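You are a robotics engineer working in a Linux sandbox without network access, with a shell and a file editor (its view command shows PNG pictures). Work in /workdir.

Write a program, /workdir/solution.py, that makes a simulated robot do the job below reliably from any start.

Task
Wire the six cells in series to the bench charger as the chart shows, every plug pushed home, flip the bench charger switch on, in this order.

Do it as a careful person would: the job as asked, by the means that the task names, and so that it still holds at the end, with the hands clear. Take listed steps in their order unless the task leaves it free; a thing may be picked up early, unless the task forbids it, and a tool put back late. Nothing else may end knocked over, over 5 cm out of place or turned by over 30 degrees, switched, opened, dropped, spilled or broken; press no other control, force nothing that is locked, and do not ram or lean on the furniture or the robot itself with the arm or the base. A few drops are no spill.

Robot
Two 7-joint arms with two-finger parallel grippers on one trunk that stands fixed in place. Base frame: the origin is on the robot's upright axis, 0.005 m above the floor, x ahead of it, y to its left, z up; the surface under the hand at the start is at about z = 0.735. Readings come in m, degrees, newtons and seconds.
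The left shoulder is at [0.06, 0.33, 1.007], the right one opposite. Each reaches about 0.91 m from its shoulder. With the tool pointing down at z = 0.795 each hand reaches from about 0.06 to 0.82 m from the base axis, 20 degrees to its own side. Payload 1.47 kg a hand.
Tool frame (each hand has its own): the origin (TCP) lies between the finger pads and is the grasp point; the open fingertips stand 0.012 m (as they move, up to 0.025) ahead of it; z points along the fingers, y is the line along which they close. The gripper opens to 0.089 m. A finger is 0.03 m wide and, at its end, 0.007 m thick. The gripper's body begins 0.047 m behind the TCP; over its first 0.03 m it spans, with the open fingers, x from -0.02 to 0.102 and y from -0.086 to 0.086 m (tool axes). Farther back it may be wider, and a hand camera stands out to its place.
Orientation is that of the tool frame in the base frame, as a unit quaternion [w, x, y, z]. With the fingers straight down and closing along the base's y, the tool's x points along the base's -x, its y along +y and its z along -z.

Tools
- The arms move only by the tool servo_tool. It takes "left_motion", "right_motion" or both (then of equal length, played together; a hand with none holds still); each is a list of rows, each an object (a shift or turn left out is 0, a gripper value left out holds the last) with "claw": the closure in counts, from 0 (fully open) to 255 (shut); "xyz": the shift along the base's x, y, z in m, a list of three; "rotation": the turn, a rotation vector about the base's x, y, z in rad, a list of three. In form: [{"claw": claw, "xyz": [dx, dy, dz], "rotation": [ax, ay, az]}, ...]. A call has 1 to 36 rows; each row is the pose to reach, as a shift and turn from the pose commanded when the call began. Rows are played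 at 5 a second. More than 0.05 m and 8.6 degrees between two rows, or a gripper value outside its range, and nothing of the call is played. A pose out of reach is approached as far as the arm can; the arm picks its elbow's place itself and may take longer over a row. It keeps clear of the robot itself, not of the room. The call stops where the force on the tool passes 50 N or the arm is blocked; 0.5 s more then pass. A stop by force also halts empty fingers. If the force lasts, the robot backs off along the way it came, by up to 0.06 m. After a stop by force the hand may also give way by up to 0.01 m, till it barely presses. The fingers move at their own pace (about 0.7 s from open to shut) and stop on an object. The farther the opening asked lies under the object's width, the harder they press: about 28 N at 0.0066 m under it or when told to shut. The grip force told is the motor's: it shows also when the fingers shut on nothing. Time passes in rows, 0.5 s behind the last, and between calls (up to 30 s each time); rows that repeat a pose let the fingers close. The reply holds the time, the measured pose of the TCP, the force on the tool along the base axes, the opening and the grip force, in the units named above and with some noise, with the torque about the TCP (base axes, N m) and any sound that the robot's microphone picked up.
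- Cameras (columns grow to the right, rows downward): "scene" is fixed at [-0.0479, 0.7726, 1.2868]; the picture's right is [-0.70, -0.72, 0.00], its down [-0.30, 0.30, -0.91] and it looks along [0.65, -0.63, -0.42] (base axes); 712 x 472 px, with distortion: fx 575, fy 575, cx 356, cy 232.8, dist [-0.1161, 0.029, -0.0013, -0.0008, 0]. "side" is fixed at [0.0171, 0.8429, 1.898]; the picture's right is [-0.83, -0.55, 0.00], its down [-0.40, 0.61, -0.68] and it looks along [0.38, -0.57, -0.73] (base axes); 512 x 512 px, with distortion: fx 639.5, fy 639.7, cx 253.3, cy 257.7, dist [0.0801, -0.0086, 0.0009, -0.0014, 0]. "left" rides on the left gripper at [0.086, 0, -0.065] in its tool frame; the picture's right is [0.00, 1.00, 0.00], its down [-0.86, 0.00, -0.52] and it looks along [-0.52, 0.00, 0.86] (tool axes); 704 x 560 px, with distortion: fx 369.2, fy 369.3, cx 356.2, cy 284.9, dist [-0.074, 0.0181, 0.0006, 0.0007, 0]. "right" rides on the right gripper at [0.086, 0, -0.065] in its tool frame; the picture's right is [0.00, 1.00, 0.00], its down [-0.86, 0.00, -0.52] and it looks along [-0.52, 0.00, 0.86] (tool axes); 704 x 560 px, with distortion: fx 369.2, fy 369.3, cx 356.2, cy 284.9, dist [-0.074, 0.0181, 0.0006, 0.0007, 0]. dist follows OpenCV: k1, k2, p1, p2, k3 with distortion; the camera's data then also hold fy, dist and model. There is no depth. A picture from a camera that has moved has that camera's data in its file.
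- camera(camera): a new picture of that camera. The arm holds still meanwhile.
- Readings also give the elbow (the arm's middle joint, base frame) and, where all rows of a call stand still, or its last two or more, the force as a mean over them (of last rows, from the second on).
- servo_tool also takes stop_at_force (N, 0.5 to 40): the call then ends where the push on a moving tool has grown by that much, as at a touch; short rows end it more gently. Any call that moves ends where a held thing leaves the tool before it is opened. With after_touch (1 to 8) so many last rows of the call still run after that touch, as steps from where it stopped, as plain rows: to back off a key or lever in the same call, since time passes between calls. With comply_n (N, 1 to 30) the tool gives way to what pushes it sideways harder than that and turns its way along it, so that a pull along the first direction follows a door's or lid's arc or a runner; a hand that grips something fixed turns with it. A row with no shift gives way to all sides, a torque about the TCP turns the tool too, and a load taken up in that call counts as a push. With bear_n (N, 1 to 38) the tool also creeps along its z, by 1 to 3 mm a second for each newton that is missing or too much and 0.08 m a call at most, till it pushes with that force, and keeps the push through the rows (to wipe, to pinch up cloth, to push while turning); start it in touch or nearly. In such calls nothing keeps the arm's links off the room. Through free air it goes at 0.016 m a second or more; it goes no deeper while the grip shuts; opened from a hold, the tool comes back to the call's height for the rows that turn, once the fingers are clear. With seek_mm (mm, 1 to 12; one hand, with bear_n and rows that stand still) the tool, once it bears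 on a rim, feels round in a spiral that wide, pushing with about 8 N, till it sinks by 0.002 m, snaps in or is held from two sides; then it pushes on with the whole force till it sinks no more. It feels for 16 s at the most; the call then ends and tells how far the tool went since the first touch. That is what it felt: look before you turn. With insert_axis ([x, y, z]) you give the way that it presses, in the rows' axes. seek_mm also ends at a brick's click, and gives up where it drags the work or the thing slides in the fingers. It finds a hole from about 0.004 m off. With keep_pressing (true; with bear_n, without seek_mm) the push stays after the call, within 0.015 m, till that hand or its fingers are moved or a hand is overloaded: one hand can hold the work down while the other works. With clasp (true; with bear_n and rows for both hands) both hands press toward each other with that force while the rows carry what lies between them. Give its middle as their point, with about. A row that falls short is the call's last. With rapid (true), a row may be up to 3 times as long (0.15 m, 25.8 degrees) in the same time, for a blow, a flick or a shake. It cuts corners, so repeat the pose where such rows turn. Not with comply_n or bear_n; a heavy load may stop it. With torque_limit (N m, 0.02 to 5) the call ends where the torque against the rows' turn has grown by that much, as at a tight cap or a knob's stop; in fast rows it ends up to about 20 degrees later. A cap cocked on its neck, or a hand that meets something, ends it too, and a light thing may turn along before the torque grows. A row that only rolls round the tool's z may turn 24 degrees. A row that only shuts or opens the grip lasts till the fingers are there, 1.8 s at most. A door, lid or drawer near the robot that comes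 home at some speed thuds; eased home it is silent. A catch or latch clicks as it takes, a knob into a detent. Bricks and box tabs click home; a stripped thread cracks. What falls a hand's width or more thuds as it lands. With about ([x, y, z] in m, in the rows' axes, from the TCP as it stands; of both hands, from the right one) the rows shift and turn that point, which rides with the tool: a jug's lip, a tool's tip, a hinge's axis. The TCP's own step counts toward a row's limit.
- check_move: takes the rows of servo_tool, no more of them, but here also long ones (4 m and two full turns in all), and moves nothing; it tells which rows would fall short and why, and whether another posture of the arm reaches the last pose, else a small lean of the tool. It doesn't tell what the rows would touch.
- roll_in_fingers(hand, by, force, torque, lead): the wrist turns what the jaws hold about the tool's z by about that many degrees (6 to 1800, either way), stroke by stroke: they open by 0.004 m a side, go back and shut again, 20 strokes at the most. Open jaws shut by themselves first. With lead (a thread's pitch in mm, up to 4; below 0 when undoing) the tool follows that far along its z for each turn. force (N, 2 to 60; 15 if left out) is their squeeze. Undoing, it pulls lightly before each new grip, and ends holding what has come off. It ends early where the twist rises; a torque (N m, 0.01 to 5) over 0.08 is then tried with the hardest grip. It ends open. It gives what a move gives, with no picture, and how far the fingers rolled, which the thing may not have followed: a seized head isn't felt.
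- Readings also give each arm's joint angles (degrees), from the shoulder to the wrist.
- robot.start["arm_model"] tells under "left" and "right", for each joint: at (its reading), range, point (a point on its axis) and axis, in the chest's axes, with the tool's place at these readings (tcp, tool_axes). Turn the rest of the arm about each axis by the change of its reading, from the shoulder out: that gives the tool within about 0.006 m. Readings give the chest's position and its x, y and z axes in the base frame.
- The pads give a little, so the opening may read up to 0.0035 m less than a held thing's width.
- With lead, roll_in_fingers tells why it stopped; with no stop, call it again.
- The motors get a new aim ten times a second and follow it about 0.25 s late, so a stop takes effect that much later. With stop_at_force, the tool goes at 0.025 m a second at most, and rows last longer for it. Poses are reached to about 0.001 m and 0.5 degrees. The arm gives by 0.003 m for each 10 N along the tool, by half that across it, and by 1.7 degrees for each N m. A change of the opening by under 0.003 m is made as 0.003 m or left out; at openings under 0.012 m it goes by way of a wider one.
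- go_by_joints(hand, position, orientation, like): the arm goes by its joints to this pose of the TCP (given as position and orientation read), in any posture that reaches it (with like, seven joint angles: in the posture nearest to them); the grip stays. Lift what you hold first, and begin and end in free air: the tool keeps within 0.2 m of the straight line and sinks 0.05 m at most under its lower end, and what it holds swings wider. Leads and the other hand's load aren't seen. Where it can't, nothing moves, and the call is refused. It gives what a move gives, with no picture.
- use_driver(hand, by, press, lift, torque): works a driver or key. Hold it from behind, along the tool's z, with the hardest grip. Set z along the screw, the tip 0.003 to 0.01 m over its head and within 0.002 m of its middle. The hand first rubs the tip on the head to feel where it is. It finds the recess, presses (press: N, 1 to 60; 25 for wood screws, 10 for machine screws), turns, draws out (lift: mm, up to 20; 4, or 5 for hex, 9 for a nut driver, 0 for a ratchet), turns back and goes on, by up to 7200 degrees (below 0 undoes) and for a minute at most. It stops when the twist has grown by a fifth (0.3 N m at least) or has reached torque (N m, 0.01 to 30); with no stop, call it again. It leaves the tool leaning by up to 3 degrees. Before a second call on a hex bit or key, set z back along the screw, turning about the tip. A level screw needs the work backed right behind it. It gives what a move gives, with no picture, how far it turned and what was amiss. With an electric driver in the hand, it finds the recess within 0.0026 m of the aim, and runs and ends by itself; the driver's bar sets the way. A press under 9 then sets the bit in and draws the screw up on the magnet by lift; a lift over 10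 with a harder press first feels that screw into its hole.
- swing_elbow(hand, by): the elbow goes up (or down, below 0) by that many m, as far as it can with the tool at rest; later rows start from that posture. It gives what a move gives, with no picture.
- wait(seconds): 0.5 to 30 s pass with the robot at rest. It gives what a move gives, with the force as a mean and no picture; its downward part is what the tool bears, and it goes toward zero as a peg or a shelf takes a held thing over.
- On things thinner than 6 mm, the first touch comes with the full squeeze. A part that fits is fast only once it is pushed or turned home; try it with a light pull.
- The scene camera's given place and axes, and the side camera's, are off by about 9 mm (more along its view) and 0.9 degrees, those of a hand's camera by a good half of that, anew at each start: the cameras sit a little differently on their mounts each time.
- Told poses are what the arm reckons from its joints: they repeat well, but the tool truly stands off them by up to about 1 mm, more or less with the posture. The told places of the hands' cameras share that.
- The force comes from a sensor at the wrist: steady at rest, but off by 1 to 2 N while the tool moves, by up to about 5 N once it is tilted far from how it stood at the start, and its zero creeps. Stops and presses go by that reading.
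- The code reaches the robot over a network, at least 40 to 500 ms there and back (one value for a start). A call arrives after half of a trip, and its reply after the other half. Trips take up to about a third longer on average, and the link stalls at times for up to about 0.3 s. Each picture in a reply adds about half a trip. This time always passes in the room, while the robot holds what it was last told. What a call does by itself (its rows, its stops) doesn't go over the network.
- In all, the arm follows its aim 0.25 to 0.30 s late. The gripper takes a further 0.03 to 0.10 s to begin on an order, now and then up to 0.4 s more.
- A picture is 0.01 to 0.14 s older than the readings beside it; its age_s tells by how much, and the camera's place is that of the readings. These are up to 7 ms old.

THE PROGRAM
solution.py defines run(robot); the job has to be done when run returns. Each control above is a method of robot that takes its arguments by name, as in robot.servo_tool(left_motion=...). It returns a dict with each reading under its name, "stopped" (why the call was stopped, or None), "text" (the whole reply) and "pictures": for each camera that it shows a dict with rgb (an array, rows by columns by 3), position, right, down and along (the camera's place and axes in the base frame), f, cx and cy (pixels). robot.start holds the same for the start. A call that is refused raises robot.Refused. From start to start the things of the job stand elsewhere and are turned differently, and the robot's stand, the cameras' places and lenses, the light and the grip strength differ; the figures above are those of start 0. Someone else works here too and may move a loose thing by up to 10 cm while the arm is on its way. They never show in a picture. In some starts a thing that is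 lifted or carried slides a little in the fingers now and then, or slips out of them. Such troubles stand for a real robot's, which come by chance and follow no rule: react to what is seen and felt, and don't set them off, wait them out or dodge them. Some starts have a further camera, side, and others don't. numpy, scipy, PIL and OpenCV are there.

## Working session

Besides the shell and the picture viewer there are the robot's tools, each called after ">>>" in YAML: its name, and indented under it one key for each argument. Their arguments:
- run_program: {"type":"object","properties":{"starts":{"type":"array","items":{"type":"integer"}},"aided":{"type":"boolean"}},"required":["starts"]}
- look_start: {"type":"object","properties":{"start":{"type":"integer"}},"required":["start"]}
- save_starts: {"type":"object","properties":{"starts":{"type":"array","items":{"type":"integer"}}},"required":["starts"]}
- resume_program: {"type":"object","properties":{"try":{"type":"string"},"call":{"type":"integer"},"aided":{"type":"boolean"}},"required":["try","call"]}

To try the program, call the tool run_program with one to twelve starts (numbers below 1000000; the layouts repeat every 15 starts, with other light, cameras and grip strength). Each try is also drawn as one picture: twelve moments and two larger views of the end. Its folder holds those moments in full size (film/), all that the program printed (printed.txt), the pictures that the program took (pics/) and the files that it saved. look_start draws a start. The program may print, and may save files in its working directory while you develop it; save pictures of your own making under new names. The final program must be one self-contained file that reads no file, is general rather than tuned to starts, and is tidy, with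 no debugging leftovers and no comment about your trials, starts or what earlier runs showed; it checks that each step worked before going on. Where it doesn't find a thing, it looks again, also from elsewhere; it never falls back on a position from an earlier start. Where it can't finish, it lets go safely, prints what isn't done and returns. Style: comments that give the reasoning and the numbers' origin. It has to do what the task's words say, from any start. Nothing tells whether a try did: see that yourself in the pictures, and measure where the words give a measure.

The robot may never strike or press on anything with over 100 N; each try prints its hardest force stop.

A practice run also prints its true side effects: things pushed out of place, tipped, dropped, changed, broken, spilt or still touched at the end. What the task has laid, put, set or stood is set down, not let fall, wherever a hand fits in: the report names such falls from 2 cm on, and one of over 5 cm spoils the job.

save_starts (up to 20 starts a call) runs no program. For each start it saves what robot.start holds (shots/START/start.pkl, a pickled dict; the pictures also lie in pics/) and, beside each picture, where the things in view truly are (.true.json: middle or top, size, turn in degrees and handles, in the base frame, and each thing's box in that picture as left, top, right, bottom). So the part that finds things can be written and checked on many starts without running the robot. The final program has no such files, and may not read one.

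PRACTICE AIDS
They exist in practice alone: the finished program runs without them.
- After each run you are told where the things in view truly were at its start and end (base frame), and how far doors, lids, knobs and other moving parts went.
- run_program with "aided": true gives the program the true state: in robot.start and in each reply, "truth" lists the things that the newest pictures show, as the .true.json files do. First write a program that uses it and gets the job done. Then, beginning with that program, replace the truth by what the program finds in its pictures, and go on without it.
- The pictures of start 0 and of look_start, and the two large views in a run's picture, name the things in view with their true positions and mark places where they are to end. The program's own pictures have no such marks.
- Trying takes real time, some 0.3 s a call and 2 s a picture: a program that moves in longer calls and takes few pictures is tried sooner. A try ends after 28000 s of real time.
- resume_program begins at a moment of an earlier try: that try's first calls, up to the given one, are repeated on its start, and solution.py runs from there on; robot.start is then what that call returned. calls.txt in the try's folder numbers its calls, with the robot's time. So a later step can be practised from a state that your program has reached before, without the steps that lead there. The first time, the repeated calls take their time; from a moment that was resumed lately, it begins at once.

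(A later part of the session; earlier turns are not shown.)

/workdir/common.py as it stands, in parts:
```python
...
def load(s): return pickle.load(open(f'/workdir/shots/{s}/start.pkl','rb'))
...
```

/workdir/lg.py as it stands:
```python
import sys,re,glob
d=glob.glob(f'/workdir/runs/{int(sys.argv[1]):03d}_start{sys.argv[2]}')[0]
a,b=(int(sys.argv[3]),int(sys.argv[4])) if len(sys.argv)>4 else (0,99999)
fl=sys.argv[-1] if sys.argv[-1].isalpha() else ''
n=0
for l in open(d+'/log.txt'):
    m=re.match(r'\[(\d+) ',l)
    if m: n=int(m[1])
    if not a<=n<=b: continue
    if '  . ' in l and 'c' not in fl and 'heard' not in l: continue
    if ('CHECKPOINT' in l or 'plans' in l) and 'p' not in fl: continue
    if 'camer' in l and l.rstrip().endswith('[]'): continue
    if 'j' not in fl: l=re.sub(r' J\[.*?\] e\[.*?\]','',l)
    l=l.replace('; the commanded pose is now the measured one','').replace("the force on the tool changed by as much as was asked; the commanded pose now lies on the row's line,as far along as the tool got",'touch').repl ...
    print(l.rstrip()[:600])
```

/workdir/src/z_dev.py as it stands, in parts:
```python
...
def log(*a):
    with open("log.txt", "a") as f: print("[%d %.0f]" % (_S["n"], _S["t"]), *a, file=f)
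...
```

```bash
cd /workdir && python lg.py 11 13 | cut -c1-260; python lg.py 11 13 190 215 cj | cut -c1-420
```

```text
[32 44] rings [12, 13, 12, 11, 10, 13, 14, 12, 13, 14] rms [0.15, 0.11, 0.1, 0.19, 0.16, 0.1, 0.18, 0.08, 0.23, 0.26]
[32 44] rig [ 0.6577 -0.0209  0.8273] -6.119407888882118 0.7312825337235476 [(array([ 0.0003, -0.0094, -0.0007,  0.001 ,  0.0028, -0.0069]), array([0.9565, 1.0085, 0.95  ])), (array([ 0.0026,  0.0015, -0.0052,  0.0009,  0.0027,  0.0046]), array([0.9072, 0.9291
[37 56] close [Plug([ 0.4419 -0.2531  0.7373], [ 0.809 -0.588  0.   ], 0.98)]
[39 60] touch [ 0.0003  0.0004 -0.0005]
[46 75] hanging Plug([0.4386 0.0738 0.8469], [0.102 0.023 0.995], 0.96) guess [0.44   0.07   0.8613]
[48 77] hanging Plug([0.4386 0.0738 0.8478], [0.102 0.023 0.995], 0.97) guess [0.44   0.07   0.8613]
[50 80] hanging Plug([0.4378 0.08   0.8482], [ 0.104 -0.006  0.995], 0.95) guess [0.4401 0.0742 0.8628]
[52 82] hanging Plug([0.4435 0.0653 0.8463], [0.094 0.045 0.995], 0.95) guess [0.4394 0.0799 0.8631]
[52 82] fit Plug([0.4374 0.0801 0.8488], [ 0.109 -0.038  0.993], 1.00) from Plug([0.4377 0.0777 0.8476], [0.106 0.021 0.994], 0.00)
[62 102] hanging Plug([0.4696 0.0371 0.9137], [-0.005 -0.104  0.995], 0.92) guess [0.44   0.05   0.9413]
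[64 104] hanging Plug([0.4696 0.0371 0.9137], [-0.005 -0.104  0.995], 0.92) guess [0.44   0.05   0.9413]
[66 106] hanging Plug([0.4647 0.0324 0.916 ], [-0.034 -0.099  0.995], 0.89) guess [0.4695 0.0355 0.9286]
[68 109] hanging Plug([0.4584 0.0428 0.9165], [ 0.016 -0.103  0.995], 0.90) guess [0.4642 0.031  0.931 ]
[68 109] fit Plug([0.4425 0.0401 0.9199], [ 0.132 -0.13   0.983], 0.96) from Plug([0.4453 0.0399 0.918 ], [-0.009 -0.109  0.994], 0.00)
[74 118] held right Plug([0.0137 0.     0.0329], [-0.621  0.005 -0.784], 1.00) slant 38.4 tip [ 0.0249 -0.0001  0.047 ]
[74 118] held left Plug([0.0136 0.0002 0.0328], [-0.618 -0.006 -0.786], 0.84) slant 38.2 tip [0.0247 0.0003 0.047 ]
[77 124] again right Plug([ 0.0145 -0.0001  0.0335], [-0.64   0.011 -0.768], 1.00) tip moved [ 0.0011 -0.0003  0.0003]
[77 124] socket moved charger+ [ 0.0011 -0.0003  0.    ]
[81 132] entered [-0.0003  0.0001  0.0016] [-0.5  1.1  0.6]
[82 136]   . servo {'bear_n': 37,'seek_mm': 4} 13s | R [0.6764,-0.2123,0.86] F[-2.8,1.2,2.7] op 0.0121/27 STOPPED stopped in row 2 (right hand): it sank and bears again,or is held from two sides >> the right tool went since the first touch: [-0.0013,0.0008,-0.
[82 136] pushed [ 0.0007 -0.0006  0.0196]
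[88 142] again left Plug([0.0131 0.0002 0.0329], [-0.638 -0.007 -0.77 ], 0.94) tip moved [-0.0001  0.0001 -0.0002]
[88 142] socket moved 1+ [-0.0005  0.0013  0.    ]
[90 147] entered [-0.0006  0.0004  0.0042] [ 1.5 -3.3 -0.6]
[91 151]   . servo {'bear_n': 37,'seek_mm': 4} 13s | L [0.6872,-0.1263,0.8601] F[-1.0,-1.5,2.2] op 0.0121/28 STOPPED stopped in row 2 (left hand): it sank and bears again,or is held from two sides >> the left tool went since the first touch: [0.001,0.0003,-0.0
[91 151] pushed [-0.0013  0.0003  0.0194]
[101 169] close [Plug([0.4681 0.1836 0.7373], [ 0.995 -0.105  0.   ], 0.91)]
[104 175] touch [-0.0005  0.0001 -0.0015]
[111 190] hanging Plug([0.4699 0.0391 0.9287], [-0.005 -0.104  0.995], 0.90) guess [0.44   0.05   0.9413]
[113 192] hanging Plug([0.4697 0.0391 0.9287], [-0.005 -0.104  0.995], 0.89) guess [0.44   0.05   0.9413]
[115 195] hanging Plug([0.4666 0.0398 0.9303], [-0.068 -0.197  0.978], 0.89) guess [0.4697 0.0375 0.9436]
[117 197] hanging Plug([0.4615 0.0388 0.9295], [ 0.017 -0.103  0.995], 0.93) guess [0.4656 0.0368 0.945 ]
[117 197] fit Plug([0.4632 0.0397 0.9309], [-0.044 -0.147  0.988], 0.96) from Plug([0.4668 0.0396 0.9302], [-0.219 -0.136  0.966], 0.00)
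[127 218] hanging Plug([0.4358 0.0981 0.9147], [0. 0. 1.], 0.89) guess [0.44   0.07   0.9213]
[129 220] hanging Plug([0.4358 0.0981 0.9147], [0. 0. 1.], 0.89) guess [0.44   0.07   0.9213]
[131 223] hanging Plug([0.434  0.0832 0.9129], [ 0.105 -0.002  0.995], 0.91) guess [0.4358 0.0981 0.9297]
[133 225] hanging Plug([0.4394 0.0914 0.9142], [0. 0. 1.], 0.95) guess [0.4355 0.0831 0.9278]
[133 225] fit Plug([0.4348 0.1007 0.9151], [ 0.076 -0.163  0.984], 0.98) from Plug([0.4343 0.1009 0.9146], [ 0.101 -0.189  0.977], 0.00)
[139 234] held right Plug([0.0141 0.0001 0.0323], [-0.626 -0.001 -0.78 ], 0.93) slant 38.8 tip [0.0253 0.0001 0.0464]
[139 234] held left Plug([0.0135 0.0003 0.0328], [-0.675 -0.009 -0.738], 0.94) slant 42.5 tip [0.0257 0.0004 0.0461]
[142 239] again right Plug([0.0148 0.0001 0.0325], [-0.649  0.002 -0.761], 0.97) tip moved [ 0.0011 -0.0001 -0.0001]
[142 239] socket moved 1- [0.0012 0.     0.    ]
[146 247] entered [-0.0002  0.0001  0.0008] [-0.1  1.2  0.5]
[147 251]   . servo {'bear_n': 37,'seek_mm': 4} 12s | R [0.6856,-0.0926,0.8608] F[-2.3,1.3,2.6] op 0.0116/28 STOPPED stopped in row 2 (right hand): it sank and bears again,or is held from two sides >> the right tool went since the first touch: [-0.0016,0.0006,
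[147 251] pushed [ 0.0014 -0.0003  0.0185]
[153 257] again left Plug([0.0134 0.0001 0.0327], [-0.688 -0.002 -0.726], 0.97) tip moved [ 0.0001 -0.0003 -0.0003]
[153 257] socket moved 2+ [-0.0005  0.0006  0.    ]
[156 264] entered [-0.001   0.0002  0.0061] [-0.1 -2.4  2.7]
[157 268]   . servo {'bear_n': 37,'seek_mm': 4} 11s | L [0.6944,-0.0355,0.8594] F[-2.2,-2.0,2.7] op 0.0121/28 STOPPED stopped in row 2 (left hand): it sank and bears again,or is held from two sides >> the left tool went since the first touch: [0.0004,0.0003,-0
[157 268] pushed [-0.0013 -0.0002  0.0192]
[167 286] close [Plug([0.4906 0.3629 0.7373], [0.961 0.276 0.   ], 0.91)]
[169 291] touch [-0.0002  0.0004 -0.0016]
[176 307] hanging Plug([0.4408 0.0239 0.928 ], [0. 0. 1.], 0.90) guess [0.44   0.05   0.9413]
[178 308] hanging Plug([0.4406 0.0229 0.928 ], [0. 0. 1.], 0.90) guess [0.44   0.05   0.9413]
[180 311] hanging Plug([0.437  0.0242 0.9284], [0. 0. 1.], 0.78) guess [0.4406 0.0229 0.943 ]
[182 314] hanging Plug([0.4544 0.0305 0.9246], [ 0.016 -0.103  0.995], 0.92) guess [0.437  0.0242 0.9434]
[182 314] fit Plug([0.4335 0.0259 0.9286], [ 0.145 -0.056  0.988], 1.00) from Plug([0.4303 0.0265 0.9283], [ 0.208 -0.072  0.976], 0.00)
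[192 334] hanging Plug([0.4496 0.0771 0.8862], [0.203 0.046 0.978], 0.92) guess [0.44   0.07   0.9213]
[194 336] hanging Plug([0.4496 0.0771 0.8862], [0.203 0.046 0.978], 0.92) guess [0.44   0.07   0.9213]
[196 338] hanging Plug([0.4412 0.0837 0.8919], [ 0.309 -0.011  0.951], 0.87) guess [0.4526 0.0777 0.9009]
[198 341] hanging Plug([0.4469 0.0902 0.8919], [0.187 0.092 0.978], 0.89) guess [0.4458 0.0835 0.9062]
[198 341] fit Plug([0.4433 0.1002 0.8931], [ 0.251 -0.136  0.958], 1.00) from Plug([0.4424 0.0984 0.8926], [ 0.3   -0.122  0.946], 0.00)
[198 341] spin 32.54858267108904
[201 348] hanging Plug([0.4552 0.0733 0.8919], [-0.296 -0.09   0.951], 0.94) guess [0.447  0.0982 0.9075]
[203 350] hanging Plug([0.4524 0.0725 0.8909], [-0.296 -0.09   0.951], 0.91) guess [0.447  0.0982 0.9075]
[205 354] hanging Plug([0.4524 0.0725 0.8909], [-0.296 -0.09   0.951], 0.91) guess [0.447  0.0982 0.9075]
[207 357] hanging Plug([0.4443 0.0952 0.8931], [-0.208  0.011  0.978], 0.90) guess [0.4479 0.0711 0.9052]
[209 359] hanging Plug([0.4529 0.0848 0.8916], [-0.276 -0.14   0.951], 0.94) guess [0.4411 0.0954 0.9077]
[209 359] fit Plug([0.4446 0.1002 0.8937], [-0.25  -0.149  0.957], 0.94) from Plug([0.4448 0.1005 0.8932], [-0.23  -0.23   0.946], 0.00)
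[213 367] TROUBLE the right hand fell short of its aim
[218 370] TROUBLE a move was stopped: stopped in row 2 (left hand): the arm was blocked (arm near the other arm)
[223 373] TROUBLE the right hand fell short of its aim
[228 375] TROUBLE a move was stopped: stopped in row 2 (left hand): the arm was blocked (arm near the other arm)
[233 378] TROUBLE the right hand fell short of its aim
[236 378] Traceback (most recent call last):
  File "solution.py", line 1218, in run
    (globals().get("trial") or _run)(_Robot(robot))
    ~~~~~~~~~~~~~~~~~~~~~~~~~~~~~~~~^^^^^^^^^^^^^^^
  File "solution.py", line 1163, in run
    job.connect(colour, {"right": right, "left": left})
    ~~~~~~~~~~~^^^^^^^^^^^^^^^^^^^^^^^^^^^^^^^^^^^^^^^^
  File "solution.py", line 1148, in connect
    self.next_step(colour, sockets)
    ~~~~~~~~~~~~~~^^^^^^^^^^^^^^^^^
  File "solution.py", line 1138, in next_step
    self.measure_grips(colour)
    ~~~~~~~~~~~~~~~~~~^^^^^^^^
  File "solution.py", line 1010, in measure_grips
    arms.follow({hand: [(place, camera_under(self.facing(hand, place), SLANT))] for hand, place in places.items()})
    ~~~~~~~~~~~^^^^^^^^^^^^^^^^^^^^^^^^^^^^^^^^^^^^^^^^^^^^^^^^^^^^^^^^^^^^^^^^^^^^^^^^^^^^^^^^^^^^^^^^^^^^^^^^^^^^
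  File "solution.py", line 675, in follow
    raise Trouble(f"the {hand} hand fell short of its aim")
<run_path>.Trouble: the right hand fell short of its aim

[190 333]   . go_by  9s | L [0.4142,0.1769,0.955] F[0.0,-2.2,-0.1] op 0.0496/0 J[10,-24,-3,150,49,50,80] e[-0.01,0.35,1.3]
[191 334]   . servo  2s | L [0.4143,0.1769,0.9551] F[-0.1,-2.3,-0.1] op 0.0884/0 J[10,-24,-3,150,49,50,80] e[-0.01,0.35,1.3]
[192 334]   . camer {'camera': 'left'} 1s[[0.696,-0.094,0.838],[0.702,-0.047,0.838],[0.447,0.098,0.903],[0.394,0.074,1.092]]
[192 334] hanging Plug([0.4496 0.0771 0.8862], [0.203 0.046 0.978], 0.92) guess [0.44   0.07   0.9213]
[193 336]   . wait {'seconds': 0.5} 2s | R [0.4039,0.0732,1.1153] F[0.0,0.1,-0.7] op 0.0121/28 J[55,17,-12,70,10,98,-130] e[0.15,-0.22,1.27] | L [0.4143,0.1769,0.9551] F[0.2,-2.3,0.2] op 0.0884/0 J[10,-24,-3,150,49,50,80] e[-0.01,0.35,1.3]
[194 336]   . camer {'camera': 'left'} 1s[[0.696,-0.094,0.838],[0.702,-0.047,0.838],[0.447,0.098,0.903],[0.394,0.074,1.092]]
[194 336] hanging Plug([0.4496 0.0771 0.8862], [0.203 0.046 0.978], 0.92) guess [0.44   0.07   0.9213]
[195 338]   . servo  4s | L [0.4538,0.1386,0.9197] F[-0.1,-2.4,0.2] op 0.0695/0 J[14,-5,-3,138,50,53,66] e[0.08,0.33,1.3]
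[196 338]   . camer {'camera': 'left'} 1s[[0.696,-0.094,0.838],[0.702,-0.047,0.838],[0.447,0.098,0.903],[0.394,0.074,1.092]]
[196 338] hanging Plug([0.4412 0.0837 0.8919], [ 0.309 -0.011  0.951], 0.87) guess [0.4526 0.0777 0.9009]
[197 341]   . servo  4s | L [0.4174,0.1378,0.9252] F[0.6,-2.2,-0.4] op 0.0695/0 J[16,-23,6,156,63,30,88] e[-0.0,0.34,1.3]
[198 341]   . camer {'camera': 'left'} 1s[[0.696,-0.094,0.838],[0.702,-0.047,0.838],[0.447,0.098,0.903],[0.394,0.074,1.092]]
[198 341] hanging Plug([0.4469 0.0902 0.8919], [0.187 0.092 0.978], 0.89) guess [0.4458 0.0835 0.9062]
[198 341] fit Plug([0.4433 0.1002 0.8931], [ 0.251 -0.136  0.958], 1.00) from Plug([0.4424 0.0984 0.8926], [ 0.3   -0.122  0.946], 0.00)
[198 341] spin 32.54858267108904
[199 344]   . servo  3s | L [0.4108,0.2062,0.9266] F[0.2,-2.1,-0.3] op 0.0884/0 J[9,-24,-6,155,50,46,75] e[-0.01,0.35,1.3]
[200 348]   . servo  10s | R [0.4415,0.1477,1.1154] F[0.2,0.4,-0.2] op 0.0121/28 J[71,25,-29,64,13,86,-8] e[0.14,-0.18,1.25]
[201 348]   . camer {'camera': 'left'} 1s[[0.696,-0.094,0.838],[0.702,-0.047,0.838],[0.445,0.096,0.904],[0.447,0.155,1.092]]
[201 348] hanging Plug([0.4552 0.0733 0.8919], [-0.296 -0.09   0.951], 0.94) guess [0.447  0.0982 0.9075]
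[202 350]   . wait {'seconds': 0.5} 3s | R [0.4415,0.1477,1.1155] F[0.2,0.4,-0.3] op 0.0121/28 J[71,25,-29,64,13,86,-8] e[0.14,-0.18,1.25] | L [0.4109,0.206,0.9267] F[0.2,-2.3,-0.1] op 0.0884/0 J[9,-24,-6,155,50,46,75] e[-0.01,0.35,1.3]
[203 350]   . camer {'camera': 'left'} 1s[[0.696,-0.094,0.838],[0.702,-0.047,0.838],[0.443,0.098,0.903],[0.447,0.155,1.092]]
[203 350] hanging Plug([0.4524 0.0725 0.8909], [-0.296 -0.09   0.951], 0.91) guess [0.447  0.0982 0.9075]
[204 354]   . wait {'seconds': 2.3} 4s | R [0.4415,0.1477,1.1155] F[0.3,0.2,-0.2] op 0.0121/28 J[71,25,-29,64,13,86,-8] e[0.14,-0.18,1.25] | L [0.4109,0.206,0.9267] F[0.5,-2.2,-0.1] op 0.0884/0 J[9,-24,-6,155,50,46,75] e[-0.01,0.35,1.3]
[205 354]   . camer {'camera': 'left'} 1s[[0.696,-0.094,0.838],[0.702,-0.047,0.838],[0.443,0.098,0.903],[0.447,0.155,1.092]]
[205 354] hanging Plug([0.4524 0.0725 0.8909], [-0.296 -0.09   0.951], 0.91) guess [0.447  0.0982 0.9075]
[206 357]   . servo  3s | L [0.4494,0.131,0.924] F[0.2,-2.4,0.1] op 0.0695/0 J[15,-6,-3,137,50,53,67] e[0.08,0.33,1.3]
[207 357]   . camer {'camera': 'left'} 1s[[0.696,-0.094,0.838],[0.702,-0.047,0.838],[0.443,0.098,0.903],[0.447,0.155,1.092]]
[207 357] hanging Plug([0.4443 0.0952 0.8931], [-0.208  0.011  0.978], 0.90) guess [0.4479 0.0711 0.9052]
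[208 359]   . servo  4s | L [0.4127,0.1489,0.9263] F[0.8,-2.5,-0.4] op 0.0695/0 J[16,-25,5,158,62,30,88] e[-0.01,0.35,1.29]
[209 359]   . camer {'camera': 'left'} 1s[[0.696,-0.094,0.838],[0.702,-0.047,0.838],[0.443,0.098,0.903],[0.447,0.155,1.092]]
[209 359] hanging Plug([0.4529 0.0848 0.8916], [-0.276 -0.14   0.951], 0.94) guess [0.4411 0.0954 0.9077]
[209 359] fit Plug([0.4446 0.1002 0.8937], [-0.25  -0.149  0.957], 0.94) from Plug([0.4448 0.1005 0.8932], [-0.23  -0.23   0.946], 0.00)
[210 362]   . servo  3s | L [0.4171,0.1376,0.9271] F[0.3,-2.2,-0.3] op 0.0396/0 J[16,-24,7,156,62,28,91] e[-0.01,0.34,1.3]
[211 364]   . servo  4s | L [0.4349,0.1059,0.9272] F[0.7,-2.2,-0.2] op 0.0396/0 J[18,-17,9,151,64,25,92] e[0.02,0.33,1.3]
[212 365]   . servo  3s | L [0.4349,0.106,0.9272] F[0.5,-2.0,-0.2] op 0.0121/28 J[18,-17,9,151,64,25,92] e[0.02,0.33,1.3]
[213 367]   . servo  6s | R [0.4391,0.0944,1.0763] F[6.9,2.9,7.5] op 0.0121/28 J[75,13,-26,86,-6,74,-37] e[0.11,-0.23,1.28] | L [0.4439,0.0926,0.9278] F[-6.3,-4.2,-7.9] op 0.0121/28 J[19,-14,10,149,64,23,92] e[0.04,0.33,1.3] >> left hand out of reach,approached as far as the arm can: row 7 (row 7: the arm would meet the other arm; short by 0.004 m and 0.0 degrees) >> right hand out of reach,approached as far as the a
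[213 367] TROUBLE the right hand fell short of its aim
[214 367]   . camer {'camera': 'right'} 1s[[0.696,-0.094,0.838],[0.702,-0.047,0.838],[0.451,0.084,0.902],[0.445,0.099,1.053]]
[215 367]   . camer {'camera': 'left'} 1s[[0.696,-0.094,0.838],[0.702,-0.047,0.838],[0.451,0.084,0.902],[0.445,0.1,1.053]]
```

```bash
cd /workdir && python lg.py 11 2 90 101 cj | cut -c1-420 | head -30; python lg.py 11 7 130 160 cj | cut -c1-420
```

```text
[90 148]   . servo {'stop_at_force': 4} 6s | L [0.6749,-0.0447,0.8918] F[0.0,0.3,0.9] op 0.0116/28 J[14,37,19,94,31,20,118] e[0.26,0.26,1.21] STOPPED stopped in row 6 (left hand): touch
[90 148] entered [ 0.0003 -0.0005  0.0054] [0.  0.3 0.9]
[91 153]   . servo {'bear_n': 37,'seek_mm': 4} 16s | L [0.6758,-0.0449,0.8781] F[-2.6,2.4,2.1] op 0.0116/28 J[13,39,20,93,33,20,115] e[0.27,0.26,1.2] STOPPED stopped in row 2 (left hand): it sank and bears again,or is held from two sides >> the left tool went since the first touch: [0.0009,-0.0002,-0.0131] >> heard: snap
[91 153] pushed [-0.0006 -0.0003  0.0191]
[92 155]   . servo  2s | L [0.6767,-0.0446,0.8775] F[-0.3,0.4,0.3] op 0.0208/0 J[13,39,20,93,33,20,115] e[0.27,0.26,1.2]
[93 157]   . servo  2s | L [0.6119,0.1179,0.9372] F[0.0,0.1,0.3] op 0.0208/0 J[-8,13,25,118,49,31,94] e[0.17,0.32,1.28]
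[95 160]   . servo  2s | R [0.4603,-0.1926,0.9959] F[-0.1,-2.9,-1.0] op 0.0208/0 J[62,-30,-32,144,-53,50,-103] e[0.03,-0.44,1.28] STOPPED stopped in row 6 (right hand): the arm was blocked (forearm on something outside) >> the right forearm leant on something,up to 40 N >> stops so far: 1
[95 160] TROUBLE a move was stopped: stopped in row 6 (right hand): the arm was blocked (forearm on something outside)
[99 161]   . wait {'seconds': 0.5} 1s | R [0.4604,-0.1929,0.9961] F[0.0,-2.5,-1.3] op 0.0208/0 J[62,-30,-32,144,-53,50,-103] e[0.03,-0.44,1.28] | L [0.6115,0.1185,0.9373] F[-0.4,0.0,0.6] op 0.0208/0 J[-8,12,25,118,49,31,94] e[0.17,0.32,1.28] >> the right forearm leant on something,up to 14 N >> stops so far: 1
[100 163]   . servo  1s | R [0.4607,-0.1943,0.9969] F[0.1,-2.5,-1.6] op 0.0396/0 J[62,-30,-32,144,-53,50,-103] e[0.03,-0.44,1.28] >> the right forearm leant on something,up to 11 N >> stops so far: 1
[101 165]   . servo  2s | R [0.4508,-0.1884,1.0078] F[0.6,-2.5,-1.0] op 0.0396/0 J[57,-30,-24,144,-48,52,-106] e[0.02,-0.43,1.28] STOPPED stopped in row 4 (right hand): the arm was blocked (forearm on something outside) >> the right forearm leant on something,up to 81 N >> hardest press of base,trunk or arm so far: 79 N >> stops so far: 2
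[101 165] Traceback (most recent call last):
  File "solution.py", line 1148, in connect
    self.next_step(colour, sockets)
    ~~~~~~~~~~~~~~^^^^^^^^^^^^^^^^^
  File "solution.py", line 1130, in next_step
    self.withdraw(hand)
    ~~~~~~~~~~~~~^^^^^^
  File "solution.py", line 1110, in withdraw
    self.arms.move(hand, [0.43, side, max(position[2], self.rig.bench + 0.28)],
    ~~~~~~~~~~~~~~^^^^^^^^^^^^^^^^^^^^^^^^^^^^^^^^^^^^^^^^^^^^^^^^^^^^^^^^^^^^^
                   axes if hand == "left" or axes[0, 0] > 0 else camera_under(-15, 25))
                   ^^^^^^^^^^^^^^^^^^^^^^^^^^^^^^^^^^^^^^^^^^^^^^^^^^^^^^^^^^^^^^^^^^^^
  File "solution.py", line 639, in move
    self.follow({hand: [pose]}, {hand: opening}, pace)
    ~~~~~~~~~~~^^^^^^^^^^^^^^^^^^^^^^^^^^^^^^^^^^^^^^^
  File "solution.py", line 672, in follow
    raise Trouble(f"a move was stopped: {self.reading['stopped']}")
<run_path>.Trouble: a move was stopped: stopped in row 6 (right hand): the arm was blocked (forearm on something outside)

[130 208]   . servo  9s | R [0.4196,0.0353,0.9966] F[-0.1,0.2,-0.1] op 0.0115/28 J[55,-9,-2,134,-56,34,-96] e[0.07,-0.33,1.31] | L [0.4895,0.1854,0.9967] F[-0.2,0.4,0.1] op 0.0115/28 J[37,-4,-18,117,-2,67,-50] e[0.09,0.33,1.3]
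[131 210]   . servo  4s | L [0.4895,0.1854,0.9967] F[0.2,0.2,0.1] op 0.0496/0 J[37,-4,-18,117,-2,67,-50] e[0.09,0.33,1.3]
[132 212]   . servo  7s | L [0.45,0.3151,1.0364] F[0.1,0.1,0.2] op 0.0496/0 J[33,-20,-27,123,-9,75,-60] e[0.03,0.38,1.3]
[133 215]   . servo  9s | R [0.4038,0.073,1.1306] F[-0.1,0.1,-0.2] op 0.0115/28 J[55,18,-12,66,10,100,-130] e[0.15,-0.22,1.27]
[134 219]   . go_by  9s | L [0.4139,0.1777,0.9702] F[0.0,0.1,0.3] op 0.0496/0 J[10,-26,-3,149,47,52,82] e[-0.02,0.35,1.29]
[135 220]   . servo  2s | L [0.414,0.1778,0.9703] F[0.2,0.0,0.3] op 0.0888/0 J[10,-26,-3,149,47,52,82] e[-0.02,0.35,1.29]
[136 220]   . camer {'camera': 'left'} 1s[[0.394,0.074,1.106],[0.437,0.097,0.943]]
[136 220] hanging Plug([0.4398 0.0776 0.9286], [0.102 0.022 0.995], 0.90) guess [0.44   0.07   0.9363]
[137 222]   . wait {'seconds': 0.5} 2s | R [0.4038,0.0729,1.1307] F[-0.2,0.0,-0.3] op 0.0115/28 J[55,18,-12,66,10,100,-130] e[0.15,-0.22,1.27] | L [0.414,0.1778,0.9703] F[0.0,-0.1,0.5] op 0.0888/0 J[10,-26,-3,149,47,52,82] e[-0.02,0.35,1.29]
[138 222]   . camer {'camera': 'left'} 1s[[0.394,0.074,1.106],[0.437,0.097,0.943]]
[138 222] hanging Plug([0.4398 0.0776 0.9286], [0.102 0.022 0.995], 0.89) guess [0.44   0.07   0.9363]
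[139 224]   . servo  4s | L [0.4428,0.1383,0.9623] F[0.4,0.5,0.2] op 0.0696/0 J[13,-11,-3,137,47,58,71] e[0.06,0.33,1.31]
[140 224]   . camer {'camera': 'left'} 1s[[0.394,0.074,1.106],[0.437,0.097,0.943]]
[140 224] hanging Plug([0.4342 0.0853 0.9304], [ 0.104 -0.006  0.995], 0.86) guess [0.4413 0.078  0.9435]
[141 227]   . servo  4s | L [0.4085,0.1392,0.9643] F[0.3,-0.1,0.6] op 0.0696/0 J[13,-30,7,156,55,37,96] e[-0.04,0.35,1.29]
[142 227]   . camer {'camera': 'left'} 1s[[0.394,0.074,1.106],[0.437,0.097,0.943]]
[142 227] hanging Plug([0.4383 0.0939 0.9311], [0. 0. 1.], 0.89) guess [0.4357 0.0852 0.9453]
[142 227] fit Plug([0.4349 0.0999 0.9327], [ 0.131 -0.176  0.976], 0.96) from Plug([0.4355 0.0993 0.9318], [ 0.089 -0.172  0.981], 0.00)
[142 227] spin 8.153601215124354
[143 229]   . servo  4s | L [0.4027,0.2062,0.9666] F[0.4,0.2,0.1] op 0.0888/0 J[8,-30,-5,153,45,52,82] e[-0.04,0.35,1.29]
[144 233]   . servo  11s | R [0.413,0.1349,1.1302] F[-0.3,0.2,-0.2] op 0.0115/28 J[68,19,-22,70,10,86,-30] e[0.13,-0.21,1.27]
[145 233]   . camer {'camera': 'left'} 1s[[0.416,0.145,1.105],[0.438,0.099,0.942]]
[145 233] hanging Plug([0.4467 0.0771 0.9286], [-0.201 -0.055  0.978], 0.92) guess [0.4369 0.0972 0.9474]
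[146 235]   . wait {'seconds': 0.5} 2s | R [0.413,0.1348,1.1303] F[-0.3,0.2,-0.3] op 0.0115/28 J[68,18,-22,70,10,86,-30] e[0.13,-0.21,1.27] | L [0.4037,0.2061,0.9667] F[0.3,0.1,0.3] op 0.0888/0 J[8,-30,-5,153,45,52,82] e[-0.04,0.35,1.29]
[147 235]   . camer {'camera': 'left'} 1s[[0.416,0.145,1.105],[0.437,0.099,0.942]]
[147 235] hanging Plug([0.4457 0.0769 0.9286], [-0.201 -0.055  0.978], 0.93) guess [0.4369 0.0972 0.9474]
[148 237]   . servo  4s | L [0.4435,0.1367,0.9621] F[0.1,0.0,0.6] op 0.0696/0 J[14,-11,-4,136,46,58,72] e[0.06,0.33,1.3]
[149 237]   . camer {'camera': 'left'} 1s[[0.416,0.145,1.105],[0.437,0.099,0.942]]
[149 237] hanging Plug([0.4382 0.0829 0.9284], [-0.208  0.012  0.978], 0.90) guess [0.4427 0.076  0.9433]
[150 240]   . servo  4s | L [0.4083,0.1369,0.9616] F[0.2,0.1,0.4] op 0.0696/0 J[14,-30,6,156,55,35,96] e[-0.04,0.35,1.29]
[151 240]   . camer {'camera': 'left'} 1s[[0.416,0.145,1.105],[0.437,0.099,0.942]]
[151 240] hanging Plug([0.4423 0.0941 0.9302], [-0.189 -0.087  0.978], 0.94) guess [0.4351 0.0831 0.9431]
[151 240] fit Plug([0.4391 0.102  0.9321], [-0.216 -0.111  0.97 ], 0.89) from Plug([0.4399 0.0985 0.9306], [-0.214 -0.036  0.976], 0.00)
[152 242]   . servo  3s | L [0.4128,0.1401,0.9654] F[0.4,0.0,0.2] op 0.0397/0 J[14,-30,7,156,55,35,97] e[-0.04,0.35,1.29]
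[153 244]   . servo  4s | L [0.4293,0.1093,0.9651] F[0.6,-0.2,0.6] op 0.0397/0 J[15,-24,10,151,58,31,99] e[-0.01,0.34,1.3]
[154 245]   . servo  3s | L [0.4295,0.1092,0.9651] F[0.6,0.1,0.5] op 0.0120/28 J[15,-24,10,151,57,31,100] e[-0.01,0.34,1.3]
[155 247]   . servo  5s | R [0.4142,0.1102,1.1129] F[2.9,9.6,12.8] op 0.0120/28 J[70,12,-20,81,0,79,-46] e[0.11,-0.23,1.28] | L [0.4355,0.0988,0.9564] F[-2.8,-9.8,-6.2] op 0.0120/28 J[16,-21,12,150,57,28,101] e[0.0,0.33,1.3] >> left hand out of reach,approached as far as the arm can: row 5 (row 5: the arm would meet the other arm; short by 0.005 m and 0.0 degrees) >> right hand out of reach,approached as far as the a
[155 247] TROUBLE the right hand fell short of its aim
[156 247]   . camer {'camera': 'right'} 1s[[0.417,0.12,1.089],[0.442,0.088,0.933]]
[157 247]   . camer {'camera': 'left'} 1s[[0.417,0.12,1.089],[0.442,0.088,0.933]]
[158 247]   . camer {'camera': 'scene'} 1s[[0.417,0.12,1.089],[0.442,0.088,0.933]]
[159 248]   . wait {'seconds': 0.5} 2s | R [0.4141,0.1101,1.1128] F[3.3,9.5,12.7] op 0.0120/27 J[70,12,-20,81,0,79,-46] e[0.11,-0.23,1.28] | L [0.4356,0.0989,0.9565] F[-3.0,-9.5,-6.3] op 0.0120/28 J[16,-21,12,150,57,28,101] e[0.0,0.33,1.3]
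[160 249]   . servo  2s | R [0.4138,0.1104,1.1131] F[-0.8,0.4,0.7] op 0.0120/28 J[70,12,-20,81,0,79,-47] e[0.11,-0.23,1.28] | L [0.4353,0.0986,0.9559] F[0.8,-0.4,0.2] op 0.0120/28 J[16,-21,12,150,57,28,101] e[0.0,0.33,1.3] STOPPED stopped in row 2 (left hand): the arm was blocked (arm near the other arm) >> stops so far: 1
[160 249] TROUBLE a move was stopped: stopped in row 2 (left hand): the arm was blocked (arm near the other arm)
```

View /workdir/runs/011_start2/film.png

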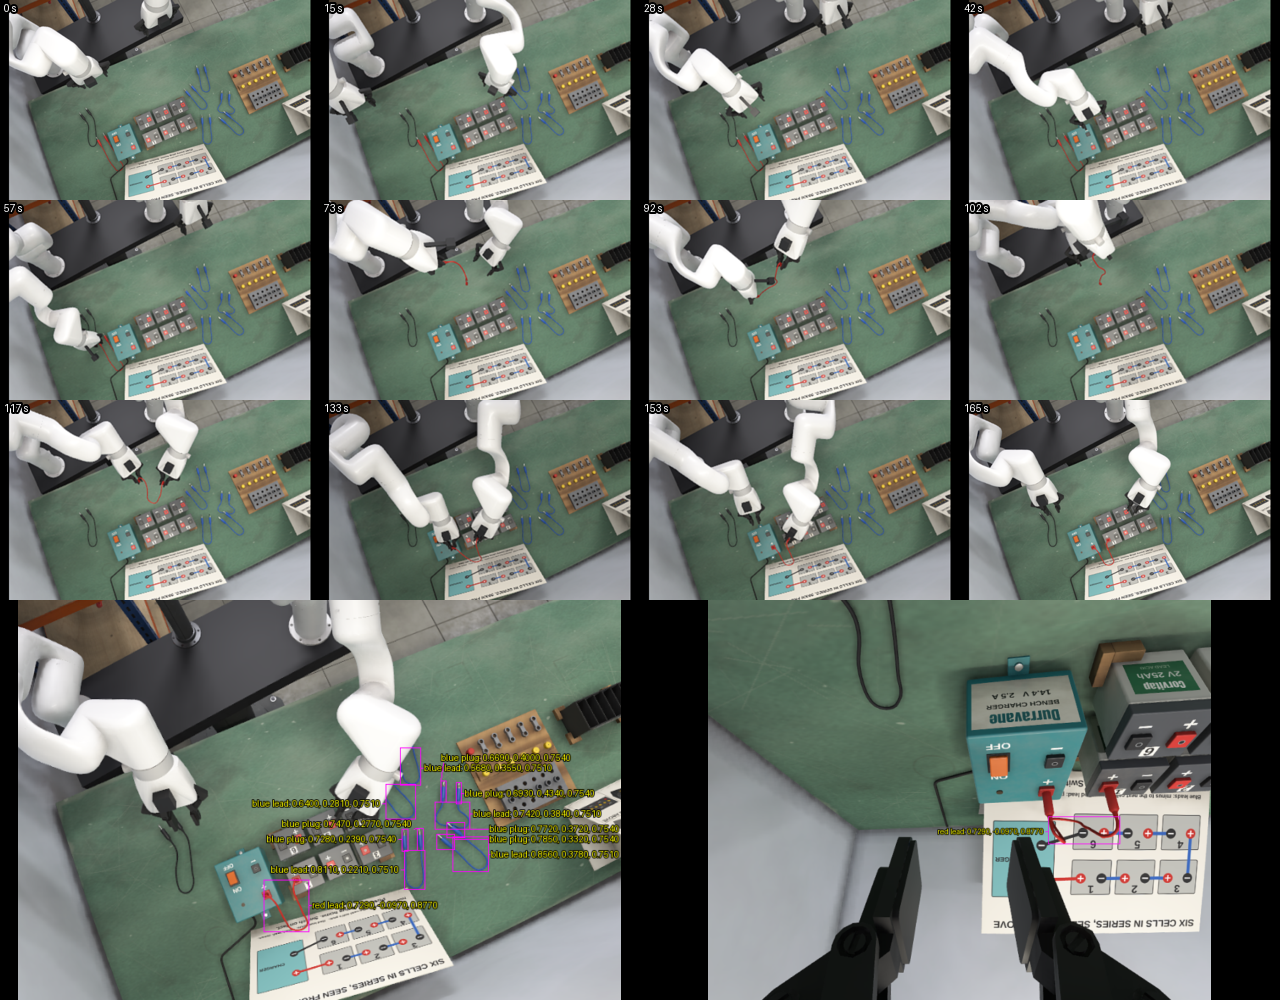

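View /workdir/runs/011_start13/film.png

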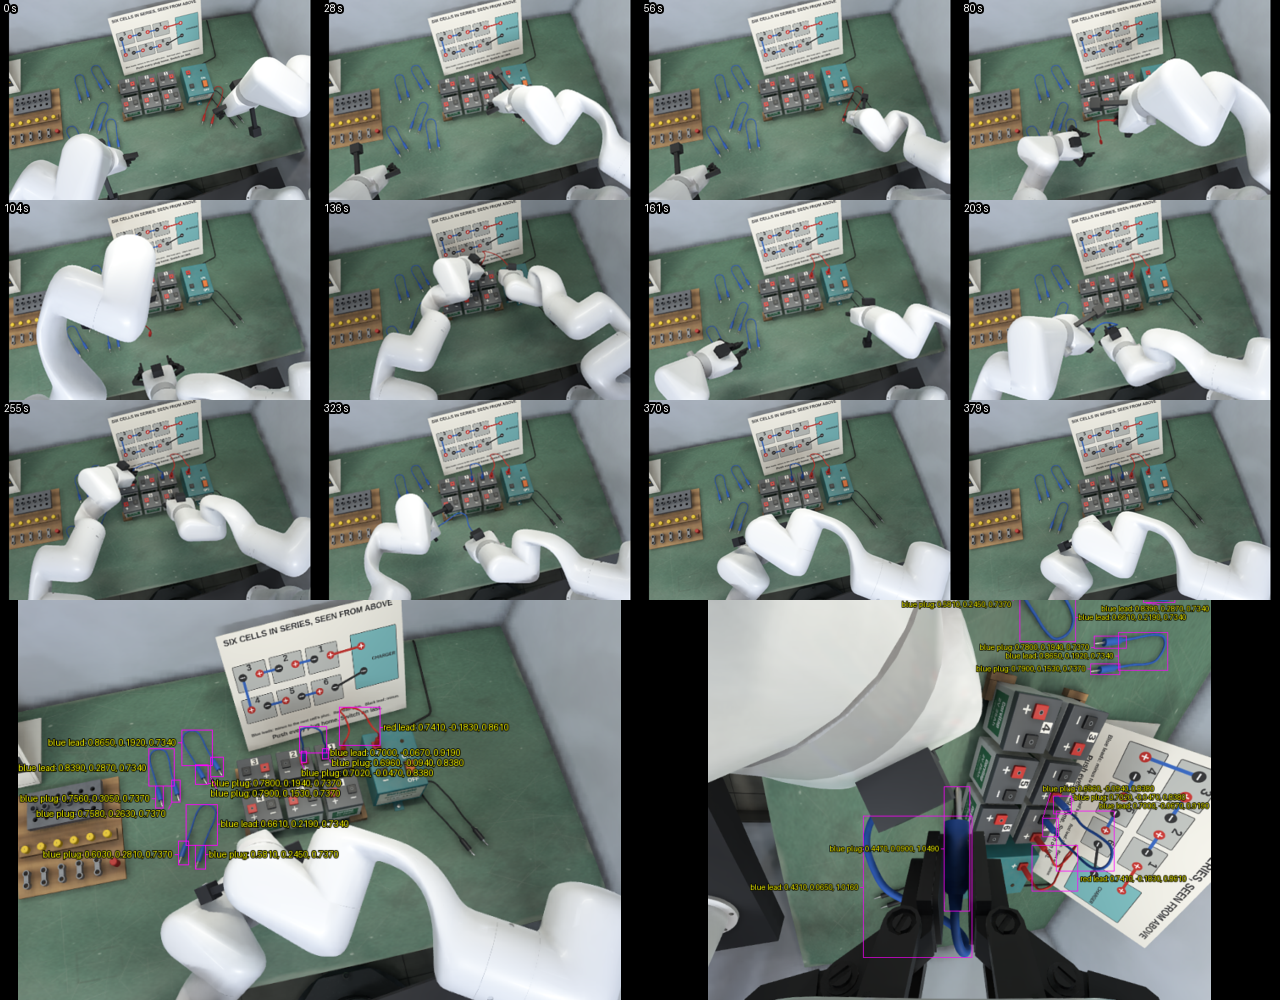

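```bash
cd /workdir && python lg.py 11 2 72 86 cj | cut -c1-300 | head -30
```

```text
[72 117]   . servo  11s | R [0.4207,0.0411,0.9699] F[0.7,-2.7,-0.6] op 0.0120/28 J[57,-6,-5,133,-53,32,-98] e[0.08,-0.31,1.3] | L [0.4907,0.1417,0.9691] F[-0.2,0.3,0.2] op 0.0116/28 J[0,-15,16,141,57,36,94] e[0.03,0.32,1.3]
[74 117] held right Plug([ 0.0129 -0.0001  0.0324], [-0.636  0.004 -0.771], 0.82) slant 39.5 tip [ 0.0244 -0.0001  0.0463]
[74 117] held left Plug([0.0139 0.0001 0.0323], [-0.637 -0.007 -0.771], 0.93) slant 39.6 tip [0.0254 0.0002 0.0461]
[75 123]   . servo  14s | R [0.6632,-0.1306,0.9267] F[0.2,-3.3,-1.4] op 0.0120/28 J[38,19,-19,113,-46,21,-107] e[0.18,-0.26,1.27] | L [0.6918,-0.0026,0.942] F[-0.4,0.4,0.5] op 0.0116/28 J[10,32,17,92,30,28,119] e[0.25,0.28,1.23]
[77 123] again right Plug([ 0.0132 -0.0002  0.0324], [-0.661  0.011 -0.75 ], 1.00) tip moved [ 0.0007 -0.0003 -0.0004]
[77 123] socket moved charger+ [-0.0001 -0.      0.    ]
[78 126]   . servo  7s | R [0.6636,-0.1308,0.9] F[0.4,-3.3,-0.9] op 0.0120/28 J[39,22,-20,114,-49,18,-102] e[0.19,-0.25,1.26]
[79 128]   . servo {'stop_at_force': 4} 6s | R [0.664,-0.1308,0.8911] F[-1.4,-3.3,2.1] op 0.0120/28 J[39,23,-21,114,-50,17,-101] e[0.19,-0.24,1.26]
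[79 128] entered [-0.0003  0.0001  0.0056] [-1.4 -3.3  2.1]
[80 133]   . servo {'bear_n': 37,'seek_mm': 4} 19s | R [0.6626,-0.1301,0.8725] F[-0.9,-3.7,0.8] op 0.0120/28 J[52,28,-35,114,-71,13,-75] e[0.19,-0.21,1.25] STOPPED stopped in row 2 (right hand): it sank and bears again,or is held from two sides >> the right tool went since the first touch: [-0.0015,
[80 133] pushed [ 0.0011 -0.0006  0.0242]
[81 135]   . servo  4s | R [0.6626,-0.1301,0.8724] F[0.2,-3.6,-1.9] op 0.0208/0 J[52,28,-35,114,-71,13,-75] e[0.19,-0.21,1.25]
[82 137]   . servo  5s | R [0.5243,-0.1363,0.9274] F[0.1,-4.1,-1.8] op 0.0208/0 J[62,-4,-32,138,-80,33,-70] e[0.1,-0.32,1.3]
[84 139]   . servo  5s | L [0.6752,-0.045,0.9264] F[-0.1,0.3,0.1] op 0.0116/28 J[14,34,18,92,30,25,120] e[0.26,0.27,1.22]
[86 139] again left Plug([ 0.014  -0.0001  0.032 ], [-0.64   0.002 -0.768], 1.00) tip moved [ 0.0001 -0.0004 -0.0003]
[86 139] socket moved 1+ [ 0.0002 -0.0005  0.    ]
```

```bash
cd /workdir && cat > elb.py <<'E'
import sys,re,glob
for d in sorted(glob.glob('runs/%03d_*'%int(sys.argv[1]))):
    out=[]
    for l in open(d+'/log.txt'):
        m=re.search(r'^\[(\d+) .*? \. (\w+).*?\| R (\[.*?\]) .*?J(\[.*?\]) e(\[.*?\])',l)
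        if m and eval(m[5])[1]<float(sys.argv[2]) and m[2]!='wait': out.append('  %s %s %s J%s e%s'%m.groups())
    print(d,len(out));print('\n'.join(out[:int(sys.argv[3]) if len(sys.argv)>3 else 8]))
E
python elb.py 11 -0.365; grep -h -E "\] (fit|spin)" runs/011_*/log.txt | cut -c1-90; python - <<'E'
from common import *
s=load(0)
print(s['arm_model']['right']['range'])
print(np.array(s['arm_model']['right']['point']))
E
```

```text
runs/011_start0 2
  106 servo [0.4302,-0.2201,1.0161] J[53,-36,-25,144,-39,57,-116] e[-0.0,-0.45,1.27]
  170 servo [0.4298,-0.2197,1.0159] J[50,-35,-22,144,-37,56,-117] e[-0.01,-0.44,1.27]
runs/011_start13 2
  95 servo [0.4304,-0.2201,1.0116] J[51,-35,-23,145,-38,55,-116] e[-0.01,-0.44,1.27]
  161 servo [0.4305,-0.2201,1.011] J[42,-34,-16,146,-33,52,-120] e[-0.02,-0.42,1.28]
runs/011_start2 3
  95 servo [0.4603,-0.1926,0.9959] J[62,-30,-32,144,-53,50,-103] e[0.03,-0.44,1.28]
  100 servo [0.4607,-0.1943,0.9969] J[62,-30,-32,144,-53,50,-103] e[0.03,-0.44,1.28]
  101 servo [0.4508,-0.1884,1.0078] J[57,-30,-24,144,-48,52,-106] e[0.02,-0.43,1.28]
runs/011_start7 1
  105 servo [0.43,-0.2204,1.0265] J[49,-36,-21,143,-36,57,-119] e[-0.01,-0.44,1.27]
[54 100] fit Plug([0.4419 0.0827 0.8466], [0.035 0.038 0.999], 1.00) from Plug([0.4424 0.0
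[70 132] fit Plug([0.4428 0.0501 0.9243], [ 0.3   -0.146  0.943], 0.96) from Plug([0.441  
[70 132] spin -35.89850406098816
[79 147] fit Plug([0.4432 0.0501 0.9243], [ 0.296 -0.145  0.944], 1.00) from Plug([0.4417 
[127 245] fit Plug([0.4608 0.0395 0.9338], [-0.047 -0.143  0.989], 0.98) from Plug([0.4645
[143 278] fit Plug([0.4361 0.0993 0.9189], [ 0.075 -0.164  0.984], 0.96) from Plug([0.4356
[193 384] fit Plug([0.4314 0.0288 0.9329], [ 0.134 -0.061  0.989], 0.98) from Plug([0.4298
[209 416] fit Plug([0.4414 0.1017 0.8978], [ 0.264 -0.109  0.958], 0.98) from Plug([0.4405
[209 416] spin 38.47670863288613
[218 433] fit Plug([0.4448 0.1018 0.8982], [-0.255 -0.147  0.956], 0.94) from Plug([0.4447
[52 82] fit Plug([0.4374 0.0801 0.8488], [ 0.109 -0.038  0.993], 1.00) from Plug([0.4377 0
[68 109] fit Plug([0.4425 0.0401 0.9199], [ 0.132 -0.13   0.983], 0.96) from Plug([0.4453 
[117 197] fit Plug([0.4632 0.0397 0.9309], [-0.044 -0.147  0.988], 0.96) from Plug([0.4668
[133 225] fit Plug([0.4348 0.1007 0.9151], [ 0.076 -0.163  0.984], 0.98) from Plug([0.4343
[182 314] fit Plug([0.4335 0.0259 0.9286], [ 0.145 -0.056  0.988], 1.00) from Plug([0.4303
[198 341] fit Plug([0.4433 0.1002 0.8931], [ 0.251 -0.136  0.958], 1.00) from Plug([0.4424
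[198 341] spin 32.54858267108904
[209 359] fit Plug([0.4446 0.1002 0.8937], [-0.25  -0.149  0.957], 0.94) from Plug([0.4448
[52 81] fit Plug([0.4415 0.0726 0.8659], [0.028 0.035 0.999], 0.98) from Plug([0.4419 0.07
[68 108] fit Plug([0.4434 0.044  0.9347], [ 0.152 -0.078  0.985], 0.91) from Plug([0.4425 
[54 81] fit Plug([0.4421 0.0821 0.8571], [0.028 0.032 0.999], 1.00) from Plug([0.4424 0.08
[70 106] fit Plug([0.4447 0.0493 0.9364], [ 0.296 -0.154  0.943], 0.98) from Plug([0.4432 
[70 106] spin -37.451100196179794
[79 117] fit Plug([0.4447 0.0495 0.9366], [ 0.293 -0.153  0.944], 0.98) from Plug([0.4416 
[126 200] fit Plug([0.4604 0.04   0.9453], [-0.04  -0.138  0.99 ], 0.96) from Plug([0.4599
[142 227] fit Plug([0.4349 0.0999 0.9327], [ 0.131 -0.176  0.976], 0.96) from Plug([0.4355
[142 227] spin 8.153601215124354
[151 240] fit Plug([0.4391 0.102  0.9321], [-0.216 -0.111  0.97 ], 0.89) from Plug([0.4399
[[-175.0, 175.0], [-116.0, 118.0], [-175.0, 175.0], [-3.0, 181.0], [-175.0, 175.0], [-95.0, 178.0], [-175.0, 175.0]]
[[ 0.06   -0.33    0.    ]
 [ 0.06   -0.33    0.    ]
 [ 0.0253 -0.355   0.2899]
 [ 0.0662 -0.323   0.2975]
 [ 0.3236 -0.1209  0.4248]
 [ 0.3236 -0.1209  0.4248]
 [ 0.3838 -0.0741  0.328 ]]
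```

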